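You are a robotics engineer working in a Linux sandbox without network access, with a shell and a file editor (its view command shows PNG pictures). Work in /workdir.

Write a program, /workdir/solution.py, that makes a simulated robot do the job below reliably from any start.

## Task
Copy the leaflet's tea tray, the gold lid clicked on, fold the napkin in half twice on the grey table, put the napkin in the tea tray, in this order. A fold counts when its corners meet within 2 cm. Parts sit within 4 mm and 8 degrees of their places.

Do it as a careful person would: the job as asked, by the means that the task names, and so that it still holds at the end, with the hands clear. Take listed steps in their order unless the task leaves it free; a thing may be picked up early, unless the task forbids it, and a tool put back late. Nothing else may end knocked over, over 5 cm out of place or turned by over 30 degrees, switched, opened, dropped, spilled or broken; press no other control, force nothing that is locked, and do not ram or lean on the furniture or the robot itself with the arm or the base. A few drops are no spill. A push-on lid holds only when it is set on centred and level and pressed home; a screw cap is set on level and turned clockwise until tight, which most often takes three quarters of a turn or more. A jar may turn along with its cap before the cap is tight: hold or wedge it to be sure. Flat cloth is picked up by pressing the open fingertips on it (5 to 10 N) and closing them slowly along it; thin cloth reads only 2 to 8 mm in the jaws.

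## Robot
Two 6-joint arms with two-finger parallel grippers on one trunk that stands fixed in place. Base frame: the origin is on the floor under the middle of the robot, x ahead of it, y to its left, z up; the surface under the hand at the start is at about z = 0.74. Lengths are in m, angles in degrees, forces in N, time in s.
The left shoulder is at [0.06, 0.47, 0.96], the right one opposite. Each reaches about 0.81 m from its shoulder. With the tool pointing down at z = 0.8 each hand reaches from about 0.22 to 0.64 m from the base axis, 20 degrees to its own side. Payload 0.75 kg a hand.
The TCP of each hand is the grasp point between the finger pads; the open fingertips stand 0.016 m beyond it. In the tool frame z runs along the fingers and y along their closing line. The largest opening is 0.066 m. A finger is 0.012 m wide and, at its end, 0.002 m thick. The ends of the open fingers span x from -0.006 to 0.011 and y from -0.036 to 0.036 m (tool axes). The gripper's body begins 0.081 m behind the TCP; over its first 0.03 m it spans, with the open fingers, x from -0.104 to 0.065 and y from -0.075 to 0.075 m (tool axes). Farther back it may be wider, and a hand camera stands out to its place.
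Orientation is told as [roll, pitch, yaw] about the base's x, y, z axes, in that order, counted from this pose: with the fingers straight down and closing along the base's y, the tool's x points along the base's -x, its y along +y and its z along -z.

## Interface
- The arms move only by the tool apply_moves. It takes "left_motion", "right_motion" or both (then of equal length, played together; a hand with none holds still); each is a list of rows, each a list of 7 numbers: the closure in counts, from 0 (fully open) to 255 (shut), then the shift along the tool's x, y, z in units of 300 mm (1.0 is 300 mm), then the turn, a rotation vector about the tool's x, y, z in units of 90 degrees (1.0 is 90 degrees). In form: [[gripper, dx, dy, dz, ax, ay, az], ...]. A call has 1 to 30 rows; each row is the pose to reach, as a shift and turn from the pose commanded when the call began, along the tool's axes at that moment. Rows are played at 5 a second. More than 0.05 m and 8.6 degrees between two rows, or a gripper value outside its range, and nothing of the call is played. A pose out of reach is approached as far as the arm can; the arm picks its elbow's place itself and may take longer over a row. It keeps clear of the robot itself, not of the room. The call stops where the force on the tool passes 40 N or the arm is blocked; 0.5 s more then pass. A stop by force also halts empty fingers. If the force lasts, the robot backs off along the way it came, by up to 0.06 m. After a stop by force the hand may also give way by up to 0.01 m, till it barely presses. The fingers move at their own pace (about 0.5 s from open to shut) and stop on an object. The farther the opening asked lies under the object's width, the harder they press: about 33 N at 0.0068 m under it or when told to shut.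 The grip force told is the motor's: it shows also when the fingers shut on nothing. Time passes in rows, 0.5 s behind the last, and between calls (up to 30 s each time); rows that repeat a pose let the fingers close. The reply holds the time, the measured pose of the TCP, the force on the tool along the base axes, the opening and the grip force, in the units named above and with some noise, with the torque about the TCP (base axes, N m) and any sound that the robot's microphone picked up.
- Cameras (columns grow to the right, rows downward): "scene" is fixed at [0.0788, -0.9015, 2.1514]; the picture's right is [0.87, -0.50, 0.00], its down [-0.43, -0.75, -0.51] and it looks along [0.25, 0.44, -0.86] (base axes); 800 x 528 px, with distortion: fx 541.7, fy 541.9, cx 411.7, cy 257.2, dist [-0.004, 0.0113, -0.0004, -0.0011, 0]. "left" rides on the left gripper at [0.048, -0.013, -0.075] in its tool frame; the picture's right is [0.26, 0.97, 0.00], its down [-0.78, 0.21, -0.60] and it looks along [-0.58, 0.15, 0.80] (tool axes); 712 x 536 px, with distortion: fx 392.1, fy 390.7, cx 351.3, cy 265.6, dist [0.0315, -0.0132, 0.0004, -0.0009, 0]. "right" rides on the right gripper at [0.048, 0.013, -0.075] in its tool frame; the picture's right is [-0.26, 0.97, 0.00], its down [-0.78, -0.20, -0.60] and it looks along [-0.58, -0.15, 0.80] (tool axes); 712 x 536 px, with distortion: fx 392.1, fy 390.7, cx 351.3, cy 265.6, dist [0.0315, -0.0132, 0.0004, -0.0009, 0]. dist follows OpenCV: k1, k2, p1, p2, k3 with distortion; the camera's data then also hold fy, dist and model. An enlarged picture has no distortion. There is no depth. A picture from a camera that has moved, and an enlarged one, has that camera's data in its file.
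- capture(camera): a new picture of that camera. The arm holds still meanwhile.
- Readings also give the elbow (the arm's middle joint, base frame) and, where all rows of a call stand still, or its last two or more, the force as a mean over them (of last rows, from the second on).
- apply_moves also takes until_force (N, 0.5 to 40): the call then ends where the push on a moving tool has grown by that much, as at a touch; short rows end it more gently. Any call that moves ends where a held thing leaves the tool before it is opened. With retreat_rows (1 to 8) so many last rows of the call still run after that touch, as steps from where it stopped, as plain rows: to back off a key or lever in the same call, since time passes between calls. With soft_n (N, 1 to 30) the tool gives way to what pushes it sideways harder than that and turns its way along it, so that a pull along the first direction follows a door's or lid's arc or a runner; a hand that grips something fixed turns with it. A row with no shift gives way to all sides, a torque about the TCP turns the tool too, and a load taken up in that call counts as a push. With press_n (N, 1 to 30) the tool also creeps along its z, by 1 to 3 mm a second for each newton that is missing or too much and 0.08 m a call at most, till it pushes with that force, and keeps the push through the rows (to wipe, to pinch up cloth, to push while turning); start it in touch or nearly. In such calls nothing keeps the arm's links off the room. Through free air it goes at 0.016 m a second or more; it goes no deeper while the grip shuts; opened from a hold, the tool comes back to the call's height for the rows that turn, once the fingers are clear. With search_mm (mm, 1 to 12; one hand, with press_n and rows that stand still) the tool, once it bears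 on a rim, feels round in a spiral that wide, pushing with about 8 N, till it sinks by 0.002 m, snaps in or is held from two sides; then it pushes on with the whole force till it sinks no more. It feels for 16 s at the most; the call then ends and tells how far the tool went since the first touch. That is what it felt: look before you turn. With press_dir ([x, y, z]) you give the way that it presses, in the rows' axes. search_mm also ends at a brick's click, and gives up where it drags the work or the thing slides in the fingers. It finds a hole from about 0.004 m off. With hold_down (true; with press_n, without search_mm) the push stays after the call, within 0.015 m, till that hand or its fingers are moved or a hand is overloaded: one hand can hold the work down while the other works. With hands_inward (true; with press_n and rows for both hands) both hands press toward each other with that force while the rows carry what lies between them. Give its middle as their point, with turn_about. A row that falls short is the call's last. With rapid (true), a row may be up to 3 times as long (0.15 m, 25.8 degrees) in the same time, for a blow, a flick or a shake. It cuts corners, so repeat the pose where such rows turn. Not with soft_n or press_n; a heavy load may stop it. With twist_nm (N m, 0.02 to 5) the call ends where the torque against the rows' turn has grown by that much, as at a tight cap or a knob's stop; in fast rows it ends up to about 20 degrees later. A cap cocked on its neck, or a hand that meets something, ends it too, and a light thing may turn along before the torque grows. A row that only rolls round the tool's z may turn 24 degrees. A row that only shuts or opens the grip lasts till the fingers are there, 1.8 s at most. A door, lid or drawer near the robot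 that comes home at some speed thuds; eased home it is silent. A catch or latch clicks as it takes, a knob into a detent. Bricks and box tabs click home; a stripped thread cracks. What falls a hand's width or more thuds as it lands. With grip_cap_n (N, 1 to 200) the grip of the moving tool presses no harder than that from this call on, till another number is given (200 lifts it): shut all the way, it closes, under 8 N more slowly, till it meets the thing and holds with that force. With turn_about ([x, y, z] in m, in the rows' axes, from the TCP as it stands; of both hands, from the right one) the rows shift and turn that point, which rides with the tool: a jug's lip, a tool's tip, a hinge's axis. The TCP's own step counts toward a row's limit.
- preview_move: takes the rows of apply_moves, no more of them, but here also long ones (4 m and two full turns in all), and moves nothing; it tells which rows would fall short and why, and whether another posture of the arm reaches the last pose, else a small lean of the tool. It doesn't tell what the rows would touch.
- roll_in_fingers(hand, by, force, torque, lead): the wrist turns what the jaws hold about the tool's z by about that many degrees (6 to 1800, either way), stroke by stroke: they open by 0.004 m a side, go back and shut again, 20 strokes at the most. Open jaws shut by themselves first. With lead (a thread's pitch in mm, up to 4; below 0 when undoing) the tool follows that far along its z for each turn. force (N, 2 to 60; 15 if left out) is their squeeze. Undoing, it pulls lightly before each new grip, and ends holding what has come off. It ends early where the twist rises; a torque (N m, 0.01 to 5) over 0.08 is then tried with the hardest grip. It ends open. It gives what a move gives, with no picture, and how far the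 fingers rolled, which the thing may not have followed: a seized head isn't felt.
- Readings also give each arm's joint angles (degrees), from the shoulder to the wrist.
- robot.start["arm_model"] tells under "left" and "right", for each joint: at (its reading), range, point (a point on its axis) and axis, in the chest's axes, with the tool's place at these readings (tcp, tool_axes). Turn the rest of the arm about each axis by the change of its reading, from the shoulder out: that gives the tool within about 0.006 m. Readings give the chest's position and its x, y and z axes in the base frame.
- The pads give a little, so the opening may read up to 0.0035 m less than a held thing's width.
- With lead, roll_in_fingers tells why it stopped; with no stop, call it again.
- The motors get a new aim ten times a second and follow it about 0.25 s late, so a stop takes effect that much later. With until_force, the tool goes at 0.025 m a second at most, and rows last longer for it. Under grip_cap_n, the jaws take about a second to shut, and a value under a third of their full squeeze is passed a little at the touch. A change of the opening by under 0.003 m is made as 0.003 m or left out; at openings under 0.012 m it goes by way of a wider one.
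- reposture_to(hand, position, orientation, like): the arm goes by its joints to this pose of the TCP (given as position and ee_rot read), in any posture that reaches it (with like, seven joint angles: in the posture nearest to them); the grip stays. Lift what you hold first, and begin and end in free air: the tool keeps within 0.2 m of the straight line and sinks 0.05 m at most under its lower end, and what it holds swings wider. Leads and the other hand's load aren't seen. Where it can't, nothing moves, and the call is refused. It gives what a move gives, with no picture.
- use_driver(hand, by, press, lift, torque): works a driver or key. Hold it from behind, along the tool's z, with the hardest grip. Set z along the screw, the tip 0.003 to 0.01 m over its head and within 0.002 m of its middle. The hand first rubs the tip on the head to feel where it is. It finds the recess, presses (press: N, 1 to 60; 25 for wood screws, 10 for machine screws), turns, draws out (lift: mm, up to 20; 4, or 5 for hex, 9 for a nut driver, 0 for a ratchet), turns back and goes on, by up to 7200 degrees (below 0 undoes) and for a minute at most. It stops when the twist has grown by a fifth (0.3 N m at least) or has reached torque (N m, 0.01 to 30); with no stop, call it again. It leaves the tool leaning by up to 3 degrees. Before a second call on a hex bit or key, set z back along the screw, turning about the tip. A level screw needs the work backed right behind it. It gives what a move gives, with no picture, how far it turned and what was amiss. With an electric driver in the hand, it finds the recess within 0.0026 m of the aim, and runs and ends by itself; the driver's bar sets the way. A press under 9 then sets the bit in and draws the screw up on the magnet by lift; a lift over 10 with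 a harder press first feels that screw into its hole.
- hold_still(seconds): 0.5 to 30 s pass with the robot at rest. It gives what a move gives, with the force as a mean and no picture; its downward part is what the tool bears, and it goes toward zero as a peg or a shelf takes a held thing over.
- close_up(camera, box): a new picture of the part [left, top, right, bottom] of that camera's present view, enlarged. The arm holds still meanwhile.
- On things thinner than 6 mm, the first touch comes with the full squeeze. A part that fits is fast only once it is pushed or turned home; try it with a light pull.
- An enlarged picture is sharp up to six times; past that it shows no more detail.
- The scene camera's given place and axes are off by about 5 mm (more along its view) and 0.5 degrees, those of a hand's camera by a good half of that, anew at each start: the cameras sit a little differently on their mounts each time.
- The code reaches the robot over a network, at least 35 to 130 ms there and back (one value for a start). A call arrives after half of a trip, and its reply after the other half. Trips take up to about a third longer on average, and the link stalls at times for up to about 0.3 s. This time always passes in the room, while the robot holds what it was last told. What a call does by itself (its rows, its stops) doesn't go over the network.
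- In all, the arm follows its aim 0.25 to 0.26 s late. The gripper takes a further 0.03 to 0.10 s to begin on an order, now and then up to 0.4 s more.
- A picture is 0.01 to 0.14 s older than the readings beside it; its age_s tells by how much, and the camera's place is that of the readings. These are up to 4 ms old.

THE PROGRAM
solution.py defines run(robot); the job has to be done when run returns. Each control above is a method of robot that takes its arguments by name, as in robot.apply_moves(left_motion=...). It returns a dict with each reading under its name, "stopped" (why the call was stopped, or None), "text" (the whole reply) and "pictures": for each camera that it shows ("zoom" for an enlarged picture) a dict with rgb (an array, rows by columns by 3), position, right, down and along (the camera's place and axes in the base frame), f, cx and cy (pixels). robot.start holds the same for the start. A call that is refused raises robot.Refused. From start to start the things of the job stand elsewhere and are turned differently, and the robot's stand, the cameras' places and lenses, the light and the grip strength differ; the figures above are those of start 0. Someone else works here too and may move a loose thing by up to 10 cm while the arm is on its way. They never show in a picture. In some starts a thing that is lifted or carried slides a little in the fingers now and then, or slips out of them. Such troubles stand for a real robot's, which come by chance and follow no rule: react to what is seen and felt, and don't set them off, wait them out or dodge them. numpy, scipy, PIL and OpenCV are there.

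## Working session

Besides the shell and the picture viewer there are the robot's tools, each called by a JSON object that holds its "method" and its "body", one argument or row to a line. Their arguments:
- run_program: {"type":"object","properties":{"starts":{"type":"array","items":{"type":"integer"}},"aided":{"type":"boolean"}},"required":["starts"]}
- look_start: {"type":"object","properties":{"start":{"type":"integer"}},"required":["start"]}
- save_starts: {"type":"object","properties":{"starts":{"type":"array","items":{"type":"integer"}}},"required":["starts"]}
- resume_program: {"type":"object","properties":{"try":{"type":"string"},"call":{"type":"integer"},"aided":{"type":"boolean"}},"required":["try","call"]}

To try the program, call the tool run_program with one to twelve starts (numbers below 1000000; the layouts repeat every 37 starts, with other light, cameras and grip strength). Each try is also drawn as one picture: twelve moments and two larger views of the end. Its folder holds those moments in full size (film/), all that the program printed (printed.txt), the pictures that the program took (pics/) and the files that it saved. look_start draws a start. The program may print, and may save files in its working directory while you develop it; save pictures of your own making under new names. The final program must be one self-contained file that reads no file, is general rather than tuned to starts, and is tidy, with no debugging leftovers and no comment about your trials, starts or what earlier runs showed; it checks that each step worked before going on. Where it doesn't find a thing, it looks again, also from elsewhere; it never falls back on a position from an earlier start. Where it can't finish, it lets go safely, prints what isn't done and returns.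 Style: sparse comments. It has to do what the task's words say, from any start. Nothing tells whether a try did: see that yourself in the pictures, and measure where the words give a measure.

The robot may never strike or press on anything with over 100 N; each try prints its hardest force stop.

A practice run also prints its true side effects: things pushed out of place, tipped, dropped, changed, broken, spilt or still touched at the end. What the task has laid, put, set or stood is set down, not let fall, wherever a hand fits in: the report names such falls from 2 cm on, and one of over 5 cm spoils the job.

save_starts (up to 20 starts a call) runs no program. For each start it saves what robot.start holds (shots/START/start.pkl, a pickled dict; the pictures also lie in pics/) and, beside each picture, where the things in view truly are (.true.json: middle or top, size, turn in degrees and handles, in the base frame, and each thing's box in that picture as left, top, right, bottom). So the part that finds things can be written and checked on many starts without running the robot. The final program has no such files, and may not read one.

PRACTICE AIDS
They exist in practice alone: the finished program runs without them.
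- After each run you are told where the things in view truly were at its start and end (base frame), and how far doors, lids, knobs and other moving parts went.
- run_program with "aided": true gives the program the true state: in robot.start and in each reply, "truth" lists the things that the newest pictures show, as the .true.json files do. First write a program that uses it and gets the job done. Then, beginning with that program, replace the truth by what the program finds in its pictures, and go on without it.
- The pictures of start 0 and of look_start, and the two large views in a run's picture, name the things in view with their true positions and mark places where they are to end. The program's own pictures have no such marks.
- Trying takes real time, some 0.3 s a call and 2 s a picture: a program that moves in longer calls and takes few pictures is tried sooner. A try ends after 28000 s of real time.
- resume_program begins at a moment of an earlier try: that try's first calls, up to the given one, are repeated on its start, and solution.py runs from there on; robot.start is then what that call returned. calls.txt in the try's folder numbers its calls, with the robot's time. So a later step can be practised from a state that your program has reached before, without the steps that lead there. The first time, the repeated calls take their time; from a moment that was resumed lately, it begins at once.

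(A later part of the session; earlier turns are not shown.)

View /workdir/dev/n031.jpg

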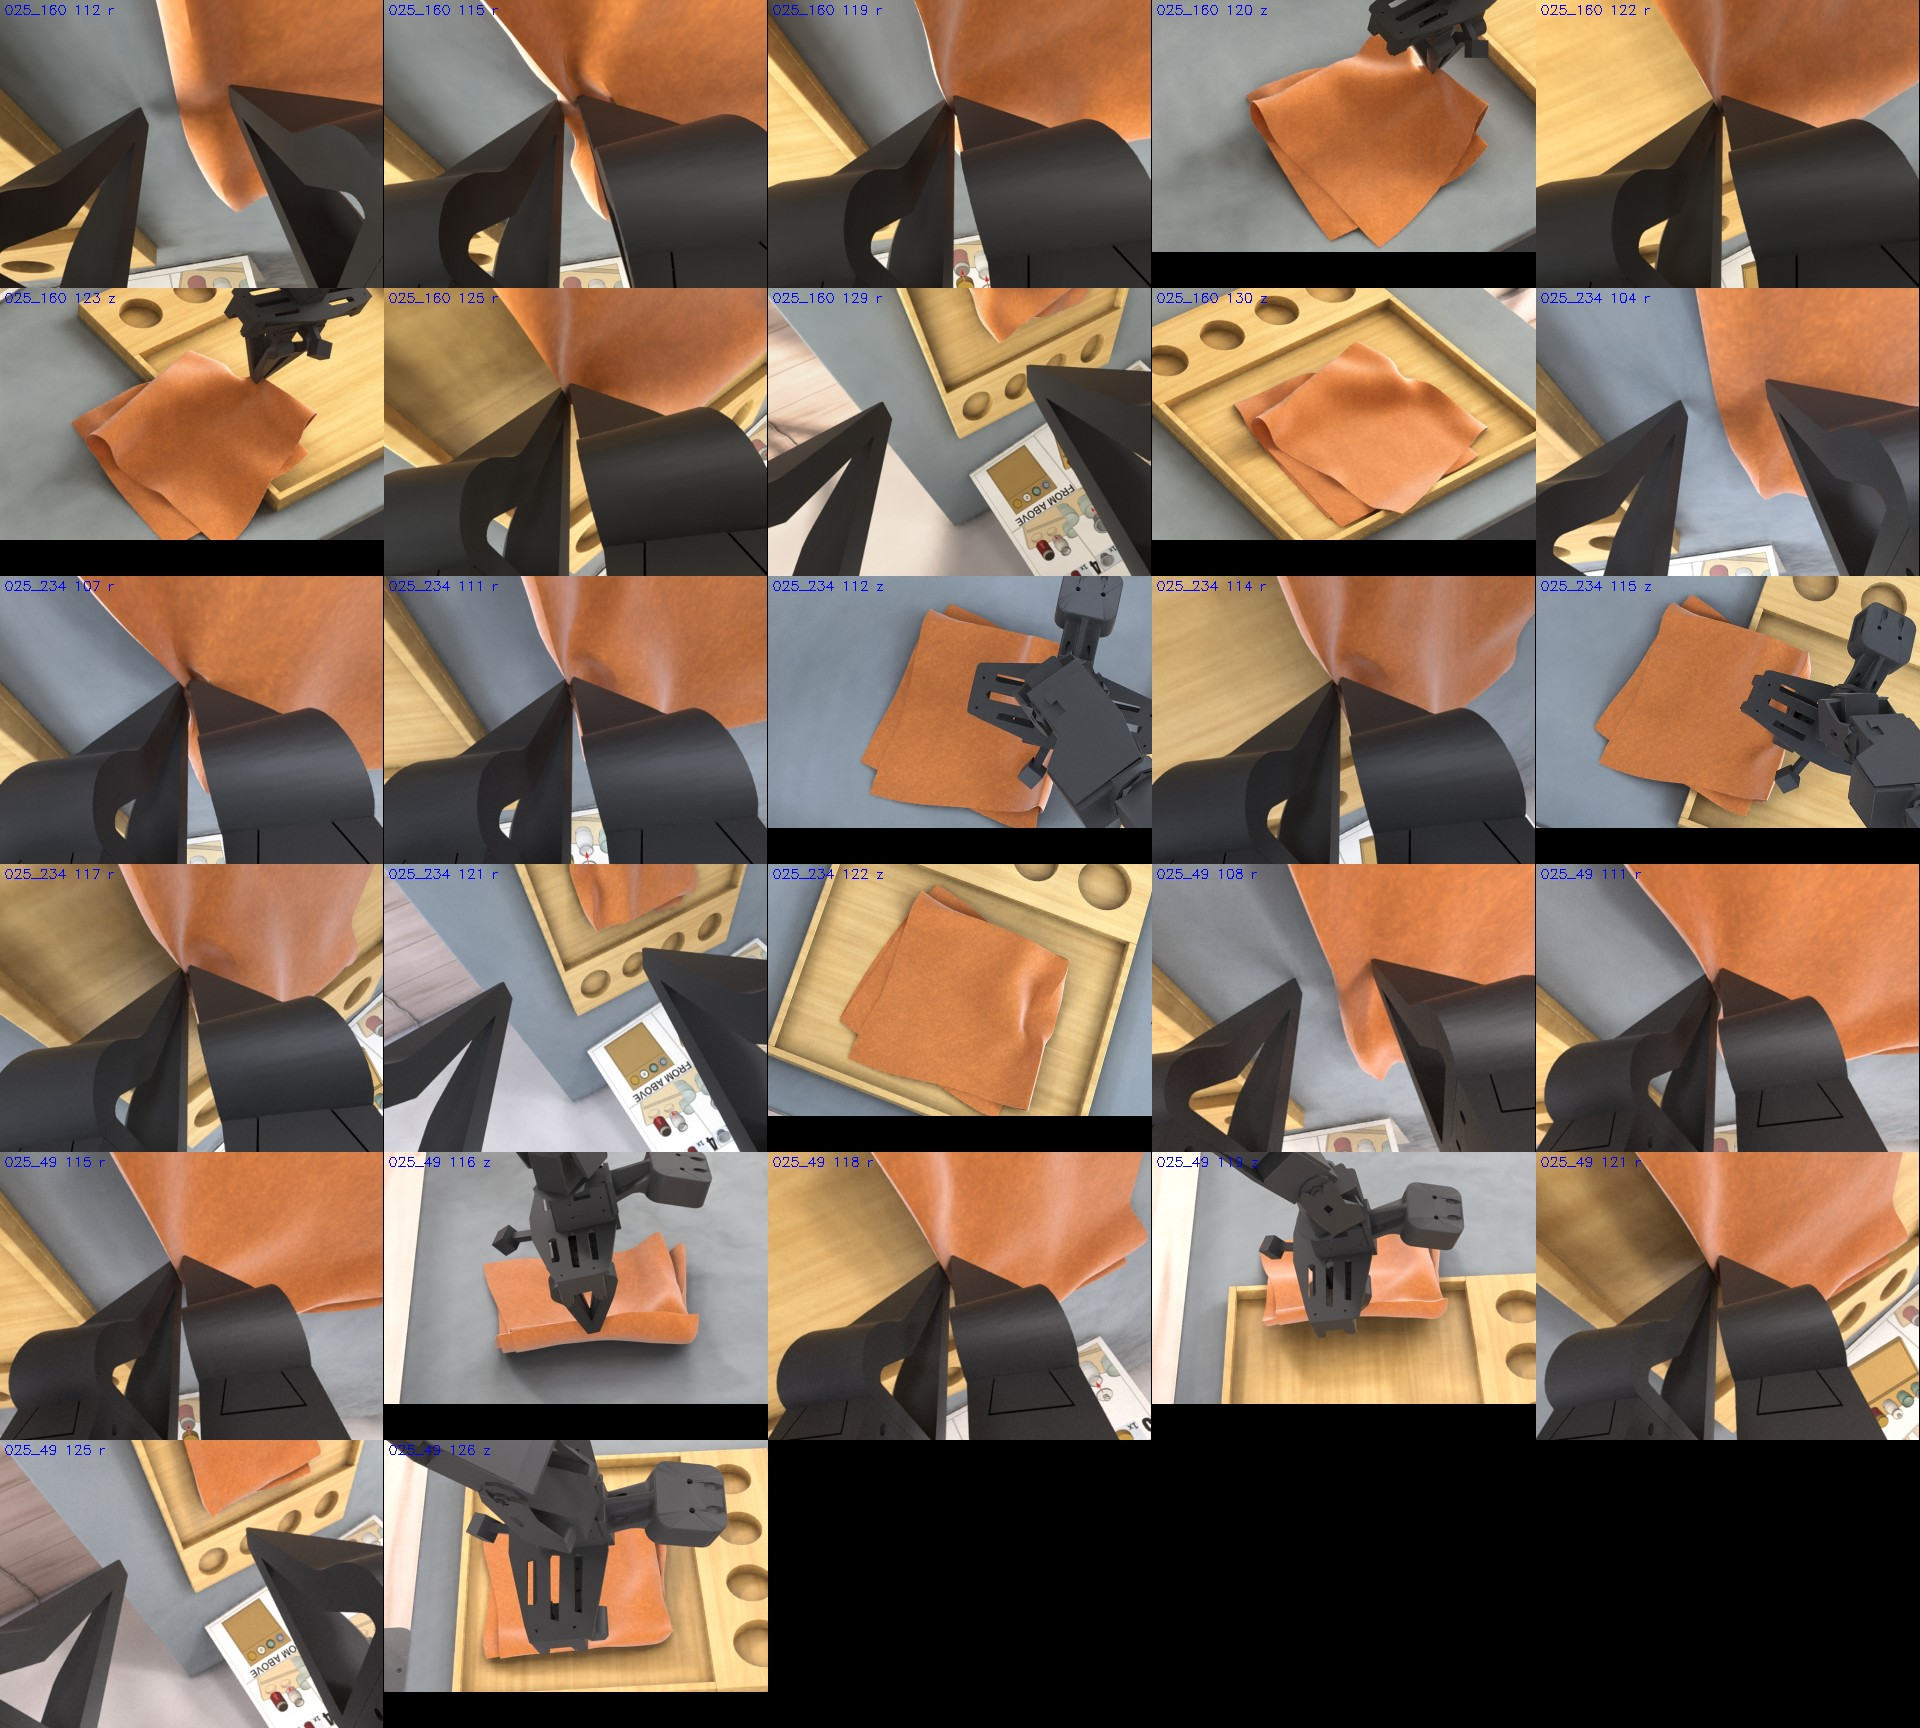

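```bash
cd /workdir; for d in runs/023_start*; do echo "$(grep -o 'depth.*' $d/log.txt | head -1) $(awk '/FOLD 2/{f=1} f' $d/log.txt | grep -E "GAPS|PINCH" | sed -E 's/.*\], (\[[^]]*\])\] open.*/\1/; s/.*PINCH right off (\[[^]]*\]).*op ([0-9.]*).*/P\1 \2/' | tr '\n' ' ')"; done; for s in 160 234 86 49 308 12 123; do awk '/FOLD 2/{f=1} f' runs/025_start$s/log.txt | grep -E "corners|PINCH" | cut -c1-110; done
```

```text
depth 0.028 lift 0.055 [-8, 11, -1] P[ 4.2 13.8  0.4] 0.0017 [-7, 22, -1] [12, 32, -1] [29, 30, 0] [35, 33, -2] [35, 32, -1] 
depth 0.04 lift 0.055 [51, -38, 0] P[ 6.  22.5  1.2] 0.0038 [52, -37, 0] [52, -15, -1] [81, -26, -1] [76, -23, 19] [75, -24, 19] 
depth 0.028 lift 0.055 [-12, 15, -1] P[ 6.4 16.7  1.1] 0.0025 [-9, 17, -1] [-15, 32, 0] [-11, 35, -6] [-7, 39, 0] [-8, 40, 0] 
depth 0.028 lift 0.055 [-14, 25, 0] P[ 3.6 16.   0.5] 0.0019 [-16, 27, 0] [-19, 54, 0] [-6, 59, -4] [-1, 63, -1] [-2, 63, -1] 
depth 0.04 lift 0.04 [-13, 21, -1] P[ 4.8 22.2  0.7] 0.0036 [-16, 24, 0] [-16, 26, 0] [-15, 28, 0] [-14, 34, 0] [-16, 33, 0] 
depth 0.04 lift 0.04 [-24, 17, 0] P[ 4.1 20.8  0.1] 0.0039 [-26, 19, 0] [-25, 21, 0] [-16, 16, -14] [-13, 20, -18] [-13, 20, -18] 
depth 0.028 lift 0.04 [6, 12, -1] P[ 4.5 15.2  6.7] 0.0064 [7, 21, -1] [4, 23, -1] [6, 25, -1] [4, 28, -1] [4, 28, -1] 
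depth 0.028 lift 0.055 [-11, 14, -1] P[ 3.3 12.1  1. ] 0.002 [-12, 18, -1] [-17, 29, 0] [-8, 34, 0] [-11, 36, 0] [-11, 36, 0] 
[105 187] corners [[320.0, -48.0], [490.0, -34.0], [472.0, 142.0], [306.0, 112.0]] unseen 0
[114 200] PINCH 3 right tips [409.0, -45.0, 744.0] open 0.0079 F [-3.4, -4.9, 4.7] roll -0.2
[98 173] corners [[332.0, -56.0], [494.0, -30.0], [480.0, 134.0], [312.0, 116.0]] unseen 0
[106 186] PINCH 3 right tips [417.0, -46.0, 744.0] open 0.0022 F [-3.2, -4.7, 5.9] roll -0.2
[105 186] corners [[318.0, -50.0], [488.0, -36.0], [490.0, 90.0], [316.0, 110.0]] unseen 0
[113 199] PINCH 3 right tips [405.0, -35.0, 748.0] open 0.0017 F [-1.2, -3.4, 9.8] roll 12.2
[102 180] corners [[312.0, -48.0], [480.0, -34.0], [468.0, 130.0], [306.0, 114.0]] unseen 0
[110 193] PINCH 3 right tips [399.0, -34.0, 749.0] open 0.0033 F [-2.6, -4.6, 4.6] roll 0.1
[97 177] corners [[318.0, -40.0], [490.0, -32.0], [480.0, 134.0], [316.0, 120.0]] unseen 0
[106 191] PINCH 3 right tips [408.0, -37.0, 743.0] open 0.0068 F [-2.8, -4.7, 5.1] roll 11.5
[108 190] corners [[324.0, -52.0], [492.0, -32.0], [474.0, 142.0], [306.0, 114.0]] unseen 0
[116 202] PINCH 3 right tips [411.0, -51.0, 743.0] open 0.0 F [-3.0, -5.5, 4.9] roll -0.3
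[101 179] corners [[330.0, -60.0], [490.0, -36.0], [480.0, 126.0], [316.0, 118.0]] unseen 0
[110 193] PINCH 3 right tips [413.0, -53.0, 742.0] open 0.0 F [-2.9, -4.5, 3.0] roll 11.5
```

```bash
cd /workdir && ls && ls dev src && cat dev/t_s.py && cat dev/util.py
```

```text
dev
pics
runs
shots
solution.py
src
start0
dev:
base0.py
cl.py
cloth0.py
data.py
e1.py
e10.py
e11.py
e12.py
e13.py
e14.py
e15.py
e2.pkl
e2.py
e3.py
e4.pkl
e4.py
e5.py
e6.pkl
e6.py
e7.py
e8.py
e9.pkl
e9.py
fg.py
fg2.py
fg3.py
fit0.pkl
fit0.py
fr.py
fr2.py
fr3.py
g.sh
kin.py
lab.py
leaf.py
m.jpg
m1.jpg
m1.py
m2.jpg
m2.py
m3.jpg
mk.sh
mock.py
mont.py
n001.jpg
n002.jpg
n003.jpg
n004.jpg
n005.jpg
n006.jpg
n007.jpg
n008.jpg
n009.jpg
n010.jpg
n011.jpg
n012.jpg
n013.jpg
n014.jpg
n015.jpg
n016.jpg
n017.jpg
n018.jpg
n019.jpg
n020.jpg
n021.jpg
n022.jpg
n023.jpg
n024.jpg
n025.jpg
n026.jpg
n027.jpg
n028.jpg
n029.jpg
n030.jpg
n031.jpg
ov0.jpg
ov1.jpg
ov2.jpg
ov3.jpg
ov4.jpg
ov5.jpg
ov6.jpg
overview.py
overview.txt
pk.py
prof.py
q.py
rec.py
stats.py
t_cl.py
t_ctl.py
t_data.py
t_e.py
t_fold.py
t_m.py
t_m1.py
t_mid.py
t_n.py
t_p.py
t_pinch.py
t_q.py
t_r.py
t_s.py
t_tray.py
t_u.py
t_z.py
tx.py
util.py
v0.py

src:
a_kin.py
b_see.py
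c_arm.py
d_job.py
e_cloth.py
HANG=.157
X=np.array([1.,0]); Y=np.array([0,1.])
def st(a,tag,P): LOG(tag,a.side,'off',((tips(a)-P)*1000).round(1),'roll %.1f'%np.degrees(a.pose()[1][2,1]),'op',a.read('opening'),a.read('wrist_force'))
def press(arms,force):
    aim={a:a.pressing_aim(force[a]) for a in arms}
    return play({a:list(np.linspace(a.aim,aim[a],4)[1:])+[aim[a]] for a in arms})
def shut(robot,arms,op,force,shift=None,step=.0052):
    for _ in range(5):
        press(arms,force); w0=max(a.read('opening') for a in arms)
        ws=np.r_[np.linspace(w0,.014,2+int(max(w0-.014,0)/step))[1:] if w0>.018 else [],0]
        rows={a.side+'_motion':[[float(255*(1-w/.066)),*(np.zeros(3) if shift is None else forward(a.side,a.aim)[1].T@shift*(w0-w)/2/.3).tolist(),0,0,0] for w in ws] for a in arms}
        r=arms[0].note(robot.apply_moves(**rows))
        if not r['stopped']: break
        for a in arms: a.guess_aim(); a.open_to(min(x.read('opening') for x in arms))
    for a in arms:
        a.open_to(0)
        if shift is not None: p,ax=forward(a.side,a.aim); a.aim=inverse(a.side,p+shift*w0/2,ax)
def mpinch(robot,P,AX,op,force,z=CLOTH_Z,shift=None,step=.0052):
    arms=list(P)
    for a in arms: a.open_to(op)
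    go(arms,[{a:(at(P[a],z+.03),AX[a]) for a in arms},{a:(at(P[a],z+.009),AX[a]) for a in arms}],.015)
    for a in arms: a.settle(at(P[a],z+.007)-AX[a]@PINCH,AX[a],.0012,2)
    go(arms,[{a:(at(P[a],CLOTH_Z+.002),AX[a]) for a in arms}],.003)
    shut(robot,arms,op,force if isinstance(force,dict) else {a:force for a in arms},shift,step)
    for a in arms: st(a,'PINCH',at(P[a],CLOTH_Z)); a.floor=tips(a)[2]-.001-.005*abs(AX[a][2,0])
    arms[0].look(); nap(robot,'  pinched'); gaps(robot,'  pinched')
    T={a:tips(a)[:2] for a in arms}
    go(arms,[{a:(at(T[a],CLOTH_Z+.02),AX[a]) for a in arms}],.006)
    for a in arms: a.resync()
    return T

def lay(robot,arms,end,AX,back,slack,tilt,tag,H=HANG,sweep=.024,ops=()):
    n=np.cross(at(back,0),UP); L=H+slack
    def one(a,s,z,t=0): return tilted(a,at(end[a]+(L-s)*back,a.floor+z),turn(n*np.radians(t))@AX[a],back)
    def pose(s,z,t=0): return {a:one(a,s,z,t) for a in arms}
    go(arms,[pose(0,H+.025),pose(0,H+.01)],.012)
    if tag=='2':
        zoom_at(robot,at(end[arms[0]]+.15*back+.07*X,.82),.13); gaps(robot,tag+' hang'); nap(robot,'  ')
    else: arms[0].look(); nap(robot,'  1 hang')
    for a in arms: say(a,'  hang')
    go(arms,[pose(.03,H-.002),pose(.06,H-.014),pose(.095,H-.04),pose(.135,H-.085,tilt/2),pose(L,.014+.004*(tag=='2'),tilt)],.012)
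    for a in arms[:1+(tag=='2')]: a.look(); say(a,'  laid')
    gaps(robot,tag+' laid')
    for a in arms: a.open_to(.018)
    play({a:[a.aim] for a in arms})
    go(arms,[pose(L+sweep,.018+.006*(tag=='2'),tilt),pose(L+sweep+.004,.04)],.008)
    for a in arms: a.open_to(.066); a.resync()
    for a,kind,s0,z,d in ops:
        a.open_to(.04); t=20; lift=.02*np.sin(np.radians(t)); fw=.02*np.cos(np.radians(t))
        f=lambda s,z:{a:one(a,L+s+fw,z+lift,-t)}
        go([a],[f(s0,.025)],.012); T,ax=f(s0,.02)[a]; a.settle(T-ax@PINCH,ax,.001,2)
        go([a],[f(s0,z)],.004); a.look(); say(a,'  down'); gaps(robot,'  down')
        if d: go([a],[f(s0+d,z)],.003); a.look(); say(a,'  pushed'); gaps(robot,'  pushed')
        go([a],[f(s0+d,.04)],.006); a.look(); gaps(robot,'OP %s %s %s %s %s'%(a.side,kind,s0,z,d))
    for a in arms: a.open_to(.066); a.resync()
def outline_from(b,arm,points,heading,o=None):
    pts=np.c_[points,[CLOTH_Z]*len(points)]; mid=pts.mean(0); view=arm.view; best=None
    room=cv2.distanceTransform(view.clear.astype(np.uint8),cv2.DIST_L2,3)
    for distance in (.16,.2,.25,.3,.36,.42):
        for sw in range(-120,121,15):
            pose=b.view_pose(arm,mid,distance,sw)
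            if not pose: continue
            eye,axes=compose(pose,arm.camera); local=(pts-eye)@axes
            spots=np.clip(local[:,:2]/np.maximum(local[:,2:],.01)*view.f+view.centre,0,np.array(room.shape[::-1])-1).astype(int)
            margin=(room[spots[:,1],spots[:,0]]*norm(local)/view.f).min()
            cost=max(.025-margin,0)*200+(norm(local)/unit(eye-pts)[:,2]).max()*5+abs(arm.bearing(mid)+sw-heading)/150
            if best is None or cost<best[0]: best=cost,pose,distance,sw,margin
    LOG('  view',arm.side,best[2:])
    arm.open_to(.066); b.travel(arm,best[1]); arm.resync(); o=o or Outline(b); o.add(arm.look()); return o
def refine(o,cs,mid):
    out=[]
    for c in cs:
        near=o.rim[norm(o.rim-c)<.04]; f=near[np.argmax(near@(c-mid))] if len(near) else None
        if f is not None and len(o.unseen) and np.any(norm(o.unseen-f)<.008): f=None
        LOG('  corner',None if f is None else ((f-c)*1000).round()); out.append(c if f is None else f)
    return np.array(out)


def fold1(robot,b,xe=.47,y0=.078,ops=(),centre=0):
    N=Napkin(b); R,L=b.right,b.left
    c=N.survey([(.45,.1),(.45,-.1)]).corners(); LOG('corners',(c*1000).round().tolist()); nap(robot,'truth')
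    u=unit(c[1]+c[2]-c[0]-c[3]); v=np.array([-u[1],u[0]]); hd=np.degrees(np.arctan2(u[1],u[0]))
    arms=[R,L]; S={R:1,L:-1}; C={R:c[:2],L:c[2:]}; P={}
    AX={a:hand_axes(hd+S[a]*90,14) for a in arms}
    b.park(L); b.park(R)
    for a in arms: C[a]=refine(outline_from(b,a,C[a],hd+S[a]*90),C[a],c.mean(0)); P[a]=C[a].mean(0)+S[a]*.015*v
    skew=(C[R][1]-C[R][0]+C[L][0]-C[L][1])@unit(P[L]-P[R])/2; LOG('skew',skew)
    T=mpinch(robot,P,AX,.053,7); half=norm(T[L]-T[R])/2
    go(arms,[{a:tilted(a,at(T[a],.74+HANG+.03),AX[a],X) for a in arms}],.012)
    lay(robot,arms,{a:np.array([xe,y0-S[a]*half]) for a in arms},{a:hand_axes(S[a]*90,14) for a in arms},-X,.035,8,'1',ops=ops)
    b.park(R); b.park(L); mid=np.array([xe-.07,y0]); zoom_at(robot,at(mid,.75),.16); gaps(robot,'FOLD 1'); nap(robot,'  ')
    o=outline_from(b,R,mid+box_corners((-.086,-.172),(.086,-.02)),30); b.park(R); outline_from(b,L,mid+box_corners((-.086,-.02),(.086,.172)),0,o)
    c=o.corners(); LOG('corners',(c*1000).round().tolist(),'unseen',len(o.unseen))
    v=unit(c[2]+c[3]-c[0]-c[1]); u=np.array([v[1],-v[0]]); hd=np.degrees(np.arctan2(u[1],u[0]))
    m=(c[1]+c[2])/2; band=(o.rim[abs((o.rim-m)@v)<.03]-m)@u; far=np.median(band[band>-.08]); near=np.median(band[band<-.08]); LOG('  edges',far,near)
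    ends=(o.rim[abs((o.rim-m)@u-near-.02)<.015]-m)@v; side=(ends.max()+ends.min())/2+centre; LOG('  side',side)
    return m+u*near+v*side,m+u*far,u,v,hd

def main(robot):
    b=prepare(robot); R,L=b.right,b.left; arms=[R,L]; S={R:1,L:-1}
    rng=np.random.default_rng(int(abs(robot.start['pictures'].get('scene',{'position':[.1]})['position'][0])*1e4)+5)
    lean=33; ninset=rng.choice([.006,.009]); inset=.016; centre=rng.choice([-.003,0,.003]); sweep2=.02
    depth=rng.choice([.014,.02]); roll=rng.choice([0,12]); op=.053
    k=rng.integers(4); ops=[(R,'iron',rng.choice([-.004,.004]),.001,0)]
    if k>=1: ops.append((R,'push',rng.choice([-.018,-.012]),rng.choice([.006,.008]),rng.choice([.007,.011])))
    if k==0 or k==3: ops.append((L,'iron',0,.001,0))
    LOG('VARIANT nin',ninset,'centre',centre,'depth',depth,'roll',roll,[(o[0].side,*map(str,o[1:])) for o in ops])
    near,far,u,v,hd=fold1(robot,b,ops=ops,centre=centre)
    P={R:near+u*ninset,L:far-u*inset}; AX={R:hand_axes(hd,lean),L:hand_axes(hd,6)}; LOG('P',[(P[a]*1000).round() for a in arms])
    for a in (L,R): b.travel(a,(at(P[a],.80)-AX[a]@PINCH,AX[a])); a.resync(); a.look()
    T=mpinch(robot,P,AX,op,{R:7,L:9},CLOTH_Z+.008); half=norm(T[L]-T[R])/2; mid=(T[L]+T[R])/2
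    go(arms,[{a:(at(T[a],.785),AX[a]) for a in arms}],.012)
    for a in arms: a.look(); say(a,'  half')
    gaps(robot,'2 half')
    go(arms,[{a:tilted(a,at(T[a]+.02*Y,.74+HANG+.035),AX[a],Y) for a in arms}],.012)
    lay(robot,arms,{a:np.array([mid[0]-S[a]*half,-.028]) for a in arms},{R:hand_axes(0,lean),L:hand_axes(0,8)},Y,.028,0,'2',H=.164,sweep=sweep2)
    go(arms,[{a:(tips(a)+[0,-S[a]*.05,.03],a.pose()[1]) for a in arms}],.02)
    b.park(R); b.park(L); mid=np.array([mid[0],.04]); zoom_at(robot,at(mid,.75),.11); gaps(robot,'FOLD 2'); nap(robot,'  ')
    transfer(robot,b,mid,depth,roll)
def transfer(robot,b,mid,depth,tilt,lift=.04):
    R=b.right
    o=outline_from(b,R,mid+box_corners((-.1,-.1),(.1,.1)),60); c=o.corners(); LOG('corners',(c*1000).round().tolist(),'unseen',len(o.unseen))
    u=unit(c[1]-c[0]); v=np.array([-u[1],u[0]]); hd=np.degrees(np.arctan2(u[1],u[0])); E=(c[0]+c[1])/2
    band=(o.rim[abs((o.rim-E)@u)<.02]-E)@v; E=E+v*np.median(band[band<.08]); op=depth+.02
    ax=turn(at(u,0)*np.radians(tilt))@hand_axes(hd,10); w=ax[:,1]*np.sign(ax[2,1]+1e-6*ax[1,1]); op=op/np.cos(np.radians(tilt))
    low=at(E-.02*v,CLOTH_Z); R.open_to(op); P=low+w*op/2
    b.travel(R,(P+.05*UP-ax@PINCH,ax)); R.resync(); R.look()
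    go([R],[{R:(P+.012*UP,ax)}],.012); R.settle(P+.008*UP-ax@PINCH,ax,.0012,2); go([R],[{R:(P+.001*UP,ax)}],.003); R.look()
    T=at(E+(depth-.002)*v,CLOTH_Z+.002); n=8
    press([R],{R:2}); rows=[]
    p0,a0=forward(R.side,R.aim)
    for t in np.arange(1,n+1)/n:
        rows.append([float(255*(1-op*(1-t)/.066)),*(a0.T@(T-P)*t/.3).tolist(),0,0,0])
    R.grip=255.; R.feel(rows); say(R,'PINCH 3'); R.look(); gaps(robot,'3 pinched'); T=T[:2]
    go([R],[{R:(at(T,.76),ax)}],.008); R.resync()
    go([R],[{R:(at(T-.01*v,.74+lift),ax)}],.012); R.look(); say(R,'  half'); zoom_at(robot,at(mid,.76),.11); gaps(robot,'3 half')
    basin=b.tray.place[:2]-.043*X; rim=b.tray.place[1]+.15; end=basin-Y*(.105-depth); roll=lambda t:turn(np.radians([t,0,0]))@hand_axes(0,10); ax=roll(max(tilt,15))
    go([R],[{R:(np.array([basin[0],min(rim+.03,T[1]-.05),.74+lift]),ax)},{R:(np.array([basin[0],rim-.06,.745+lift]),ax)}],.01); R.look(); zoom_at(robot,np.array([basin[0],rim,.76]),.12); gaps(robot,'3 rim')
    go([R],[{R:(at(end+.04*Y,.746+lift*.8),ax)},{R:(at(end,.76),roll(30))}],.01); R.look(); gaps(robot,'3 laid')
    R.set_opening(.018); go([R],[{R:(at(end-depth*Y,.775),roll(30))},{R:(at(end-(depth+.01)*Y,.82),roll(20))}],.008)
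    R.open_to(.066); R.move((R.pose()[0]+[0,-.05,.1],R.pose()[1])); R.look(); zoom_at(robot,at(basin,.75),.12); gaps(robot,'END'); nap(robot,'  ')

def truth(robot,name): return [t for t in robot.truth if t['name']==name]
def zoom_at(robot,P,half):
    p=robot.start['pictures']['scene']; q=np.array([p['right'],p['down'],p['along']])@(np.array(P)-p['position'])
    c=q[:2]/q[2]*p['f']+[p['cx'],p['cy']]; h=max(half/q[2]*p['f'],44)
    c=np.clip(c,[1.5*h,h],[800-1.5*h,528-h])
    return robot.close_up(camera='scene',box=[int(c[0]-1.5*h),int(c[1]-h),int(c[0]+1.5*h),int(c[1]+h)])
def say(A,tag): LOG(tag,A.side,'tips',np.round((A.pose()[0]+A.pose()[1]@PINCH)*1000).tolist(),'open',A.read('opening'),'F',A.read('wrist_force'),'roll %.1f'%np.degrees(A.pose()[1][2,1]))
def nap(robot,tag):
    t=truth(robot,'napkin')
    if t: LOG(tag,(np.array(t[0]['own_corners'])*1000).astype(int).tolist(),t[0].get('lies_open'),t[0].get('top_z'),{k:v for k,v in t[0].items() if k not in('name','centre','corners','own_corners','lies_open','top_z','box')})
def prepare(robot):
    b=Bench(robot); robot.bench=b; b.begin(robot.start)
    b.park(b.right)
    for pt,sw in (((.38,-.12),-10),):
        b.travel(b.left,b.view_pose(b.left,at(pt,.74),.33,sw)); v=b.left.look(); f=v.fit_tray(b.tray.place,b.tray.axes,[.012,.012,.006,.02,.02,.03])
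        if f.share>.55 and f.count>80: b.tray.seen(v,f); b.calibrate()
        LOG('left sees tray',round(f.share,2),f.count)
    return b
LAYOUTS={0: [0.337, 0.706, 0.357, -0.218], 1: [0.383, 0.282, 0.285, -0.044], 2: [0.38, 0.452, 0.287, -0.018], 3: [0.279, 0.757, 0.284, -0.046], 4: [0.343, 0.239, 0.342, -0.083], 5: [0.309, 0.173, 0.34, -0.089], 6: [0.373, 0.188, 0.339, -0.097], 7: [0.354, 0.223, 0.284, -0.049], 8: [0.399, 0.237, 0.283, -0.051], 9: [0.244, 0.777, 0.283, -0.054], 10: [0.37, 0.194, 0.347, -0.059], 11: [0.317, 0.157, 0.268, -0.109], 12: [0.338, 0.34, 0.348, -0.044], 13: [0.395, 0.221, 0.348, -0.051], 14: [0.339, 0.701, 0.418, -0.235], 15: [0.345, 0.694, 0.267, -0.111], 16: [0.341, 0.7, 0.318, -0.153], 17: [0.318, 0.726, 0.333, -0.118], 18: [0.359, 0.214, 0.285, -0.041], 19: [0.46, 0.352, 0.339, -0.098], 20: [0.416, 0.328, 0.287, -0.024], 21: [0.352, 0.274, 0.346, -0.061], 22: [0.334, 0.252, 0.337, -0.104], 23: [0.359, 0.213, 0.344, -0.078], 24: [0.406, 0.316, 0.349, -0.041], 25: [0.398, 0.306, 0.35, -0.033], 26: [0.377, 0.179, 0.333, -0.116], 27: [0.365, 0.204, 0.33, -0.127], 28: [0.372, 0.191, 0.267, -0.111], 29: [0.357, 0.217, 0.344, -0.072], 30: [0.334, 0.253, 0.339, -0.095], 31: [0.381, 0.17, 0.324, -0.141], 32: [0.392, 0.359, 0.347, -0.054], 33: [0.343, 0.694, 0.392, -0.244], 34: [0.359, 0.288, 0.287, -0.028], 35: [0.286, 0.752, 0.279, -0.074], 36: [0.364, 0.205, 0.274, -0.091]}
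def which(robot): return min(LAYOUTS,key=lambda i:norm(np.array(robot.start['left_position'][:2]+robot.start['right_position'][:2])-LAYOUTS[i]))
def tips(arm): p,a=arm.pose(); return p+a@PINCH
def go(arms,stops,step=.02):
    now={a:(tips(a),a.pose()[1]) for a in arms}; poses={a:[] for a in arms}
    for k,stop in enumerate(stops):
        rot={a:turn_vector(stop[a][1]@now[a][1].T) for a in arms}
        n=int(max(max(norm(stop[a][0]-now[a][0])/step,np.degrees(norm(rot[a]))/4) for a in arms))+1
        sh=np.arange(1,n+1)/n
        if k==len(stops)-1: sh=np.r_[sh[:-1],1-.4/n,1-.1/n,1]
        for a in arms:
            for s in sh:
                ax=turn(s*rot[a])@now[a][1]; p=now[a][0]+s*(stop[a][0]-now[a][0])-ax@PINCH
                if not a.reaches(p,ax): LOG('   out of reach',a.side,(p*1000).round(),round(a.span(p,ax),3),np.degrees(inverse(a.side,p,ax)).round())
                poses[a].append(a.drawn_in(p,ax))
        now=stop
    return play({a:a.aims_for(poses[a]) for a in arms})
def corners_from(N,arm,cs,mid):
    o=Outline(N.bench); o.add(arm.look()); out=[]
    for c in cs:
        near=o.rim[norm(o.rim-c)<.05]; f=None
        if len(near):
            f=near[np.argmax(near@(c-mid))]
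            if norm(f-c)>.04 or np.any(norm(o.unseen-f)<.008): f=None
        LOG('  corner',None if f is None else ((f-c)*1000).round()); out.append(c if f is None else f)
    return np.array(out)
def gaps(robot,tag):
    t=truth(robot,'napkin')
    if t and 'own_corners' in t[0]:
        k=np.array(t[0]['own_corners'])*1000; LOG(tag,'GAPS',[(k[j]-k[i]).round().astype(int).tolist() for i,j in((0,3),(1,2),(0,1),(3,2))],'open',t[0].get('lies_open'),'top',t[0].get('top_z'))
def pinch(robot,P,AX,op,force,shift=None):
    arms=list(P)
    for a in arms: a.open_to(op)
    go(arms,[{a:(at(P[a],CLOTH_Z+.03),AX[a]) for a in arms},{a:(at(P[a],CLOTH_Z+.009),AX[a]) for a in arms}],.015)
    for a in arms: a.settle(at(P[a],CLOTH_Z+.008)-AX[a]@PINCH,AX[a],.002,2); say(a,'over')
    rows={}
    for a in arms:
        rows[a.side+'_motion']=[[float(a.grip+(255-a.grip)*t),*(AX[a].T@(np.zeros(3) if shift is None else shift)*t/.3).tolist(),0,0,0] for t in np.r_[[0]*8,np.linspace(0,1,14),1,1,1]]; a.grip=255.
    arms[0].note(robot.apply_moves(**rows,press_n=force,press_dir=unit(sum(AX[a].T@-UP for a in arms)).round(3).tolist()))
    for a in arms: a.guess_aim(); say(a,'pinched')
    go(arms,[{a:(at(P[a]+(0 if shift is None else shift[:2]),CLOTH_Z+.025),AX[a]) for a in arms}],.008)
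    for a in arms: a.resync(); say(a,'lifted')
def release(arms):
    for w in (.012,.025,.04,.055):
        for a in arms: a.open_to(w)
        play({a:[a.aim] for a in arms})
SCENES={12:(-0.3769,1.0848),49:(0.3934,-0.9767),86:(-0.6427,0.8131),123:(0.0127,-1.225),160:(-0.4568,0.7088),197:(0.0865,-1.0333),234:(0.0844,-0.0973),271:(0.0328,0.0136)}
def which12(robot):
    if 'scene' not in robot.start['pictures']: return 49
    return min(SCENES,key=lambda i:norm(np.array(robot.start['pictures']['scene']['position'][:2])-SCENES[i]))
def own(robot):
    t=truth(robot,'napkin'); return np.array(t[0]['own_corners']) if t and 'own_corners' in t[0] else None
def tilted(a,T,ax,d):
    """axes tilted about the hand line as little as reach needs"""
    n=np.cross(UP,at(d,0))
    for t in sorted(range(-60,61,3),key=abs):
        r=turn(n*np.radians(t))@ax
        if a.reaches(T-r@PINCH,r,.004):
            if t: LOG("   tilted",a.side,t)
            return T,r
    return T,ax

LEN=.343
def squeeze(robot,arms,A,D,w0,w1,force,still=7,rows=14,rollto=0.,sh=.5):
    """press and change the opening from w0 to w1; the finger on the +D side stays"""
    pd=unit(sum(A[a].T@-UP for a in arms)).round(3).tolist(); n=np.cross(UP,D); t0=0
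    for _ in range(4):
        ts=np.r_[[t0]*still,np.linspace(t0,1,max(int(rows*(1-t0)),2)),1,1]
        ang=lambda t:np.radians(rollto)*min(2*t,1)
        R={a.side+'_motion':[[float(255*(1-(w0+(w1-w0)*t)/.066)),*(A[a].T@D*(w0-w1)*sh*(t-t0)/.3).tolist(),*(A[a].T@-n*(ang(t)-ang(t0))/(np.pi/2)).tolist()] for t in ts] for a in arms}
        r=arms[0].note(robot.apply_moves(**R,press_n=force,press_dir=pd))
        if 'out of reach' in r['text']: LOG('   SHORT',[l for l in r['text'].split('\n') if 'out of reach' in l])
        if not r['stopped']: break
        t0=ts[min(int(r['stopped'].split('row ')[1].split()[0]),len(ts))-1]; still=2
    for a in arms: a.open_to(w1); a.guess_aim()
def pinch4(robot,E,AX,d,e,op,force,roll=0.,rollto=0.,sh=.5):
    arms=list(E); D=at(d,0); n=np.cross(UP,D)
    A={a:turn(-n*np.radians(roll))@AX[a] for a in arms}
    P={a:E[a]+d*(e+op/2) for a in arms}
    for a in arms: a.open_to(op)
    go(arms,[{a:(at(P[a],CLOTH_Z+.025),A[a]) for a in arms},{a:(at(P[a],CLOTH_Z+.011),A[a]) for a in arms}],.015)
    for a in arms: a.settle(at(P[a],CLOTH_Z+.010)-A[a]@PINCH,A[a],.0015,2)
    squeeze(robot,arms,A,D,op,0,force,rollto=rollto,sh=sh)
    info={a:'d %d z %d roll %.1f'%(1000*(tips(a)[:2]-E[a])@d,1000*tips(a)[2],np.degrees(np.arcsin(a.pose()[1][2,1]*np.sign(a.pose()[1][:,1]@D)))) for a in arms}
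    T={a:tips(a)[:2] for a in arms}
    go(arms,[{a:(at(T[a],CLOTH_Z+.02),AX[a]) for a in arms}],.008)
    for a in arms: a.resync()
    go(arms,[{a:(at(T[a]+.015*d,CLOTH_Z+.06),AX[a]) for a in arms}],.012)
    for a in arms:
        a.look(); k=own(robot); t=tips(a)
        rel=[] if k is None else [[int(1000*(c-t)@D),int(1000*(c-t)@n),int(1000*(c-t)[2])] for c in k if norm((c-t)[:2])<.11]
        LOG('PINCH',a.side,'e %.0f roll %.1f+%.0f op %.0f F %.0f |'%(e*1000,roll,rollto,op*1000,force),info[a],'| open',a.read('opening'),rel)
    return T
def unpinch(robot,T,AX,d,op,force,mode='press',tilt=15):
    arms=list(T); D=at(d,0); n=np.cross(UP,D); lean=lambda a,t:turn(n*np.radians(t))@AX[a]
    go(arms,[{a:(at(T[a]-.006*d,CLOTH_Z+.032),lean(a,tilt)) for a in arms}],.01)
    if mode=='press':
        go(arms,[{a:(at(T[a]-.002*d,CLOTH_Z+.018),lean(a,tilt)) for a in arms},{a:(at(T[a],CLOTH_Z+.008),AX[a]) for a in arms}],.008)
        for a in arms: a.look()
        nap(robot,'  down')
        squeeze(robot,arms,AX,D,0,op,force,still=5,rows=10)
    else:
        for a in arms: a.look()
        for a in arms: a.open_to(.066)
        play({a:[a.aim] for a in arms})
    for a in arms: a.look(); say(a,'  unpinched')
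    nap(robot,'  unpinched')
    go(arms,[{a:(at(tips(a),CLOTH_Z+.04),AX[a]) for a in arms}],.012)
    for a in arms: a.open_to(.066); a.resync()
def zlay(robot,N,arms,off,AX,O,d,g,tag,side=.02):
    D=at(d,0); n=np.cross(UP,D)[:2]; hang=LEN-g; base={a:O+off[a]*n for a in arms}
    def pose(s,z): return {a:tilted(a,at(base[a]+s*d,.74+z),AX[a],d) for a in arms}
    go(arms,[pose(-.015,hang+.025)],.015)
    arms[0].look(); nap(robot,tag+' hang')
    go(arms,[pose(.02,hang+.003),pose(.06,hang-.025),pose(.125,hang-.095)],.012)
    low={}
    for a in arms:
        s=np.sign(off[a]); want=base[a]+s*side*n
        o=Outline(N.bench); o.add(arms[a is arms[0]].look()); near=o.rim[norm(o.rim-want)<.06]
        f=near[np.argmax(near@(s*n-d))] if len(near) else want
        un=bool(len(o.unseen) and np.any(norm(o.unseen-f)<.006))
        LOG('  low corner',a.side,(f*1000).round(),'off',((f-want)*1000).round(),'unseen',un); low[a]=want if un else f
    nap(robot,tag+' look')
    go(arms,[pose(LEN/2+.035,hang-LEN/2-.012)],.012)
    w=unit(low[arms[1]]-low[arms[0]])*np.sign(off[arms[1]]); m=(low[arms[0]]+low[arms[1]])/2
    base={a:m+off[a]*w for a in arms}; H=LEN/2-g; d=np.array([w[1],-w[0]])
    go(arms,[pose(g+H*.7,H*.8),pose(g+H*.3,H*.55)],.012)
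    return {a:base[a]+g*d for a in arms},d
```

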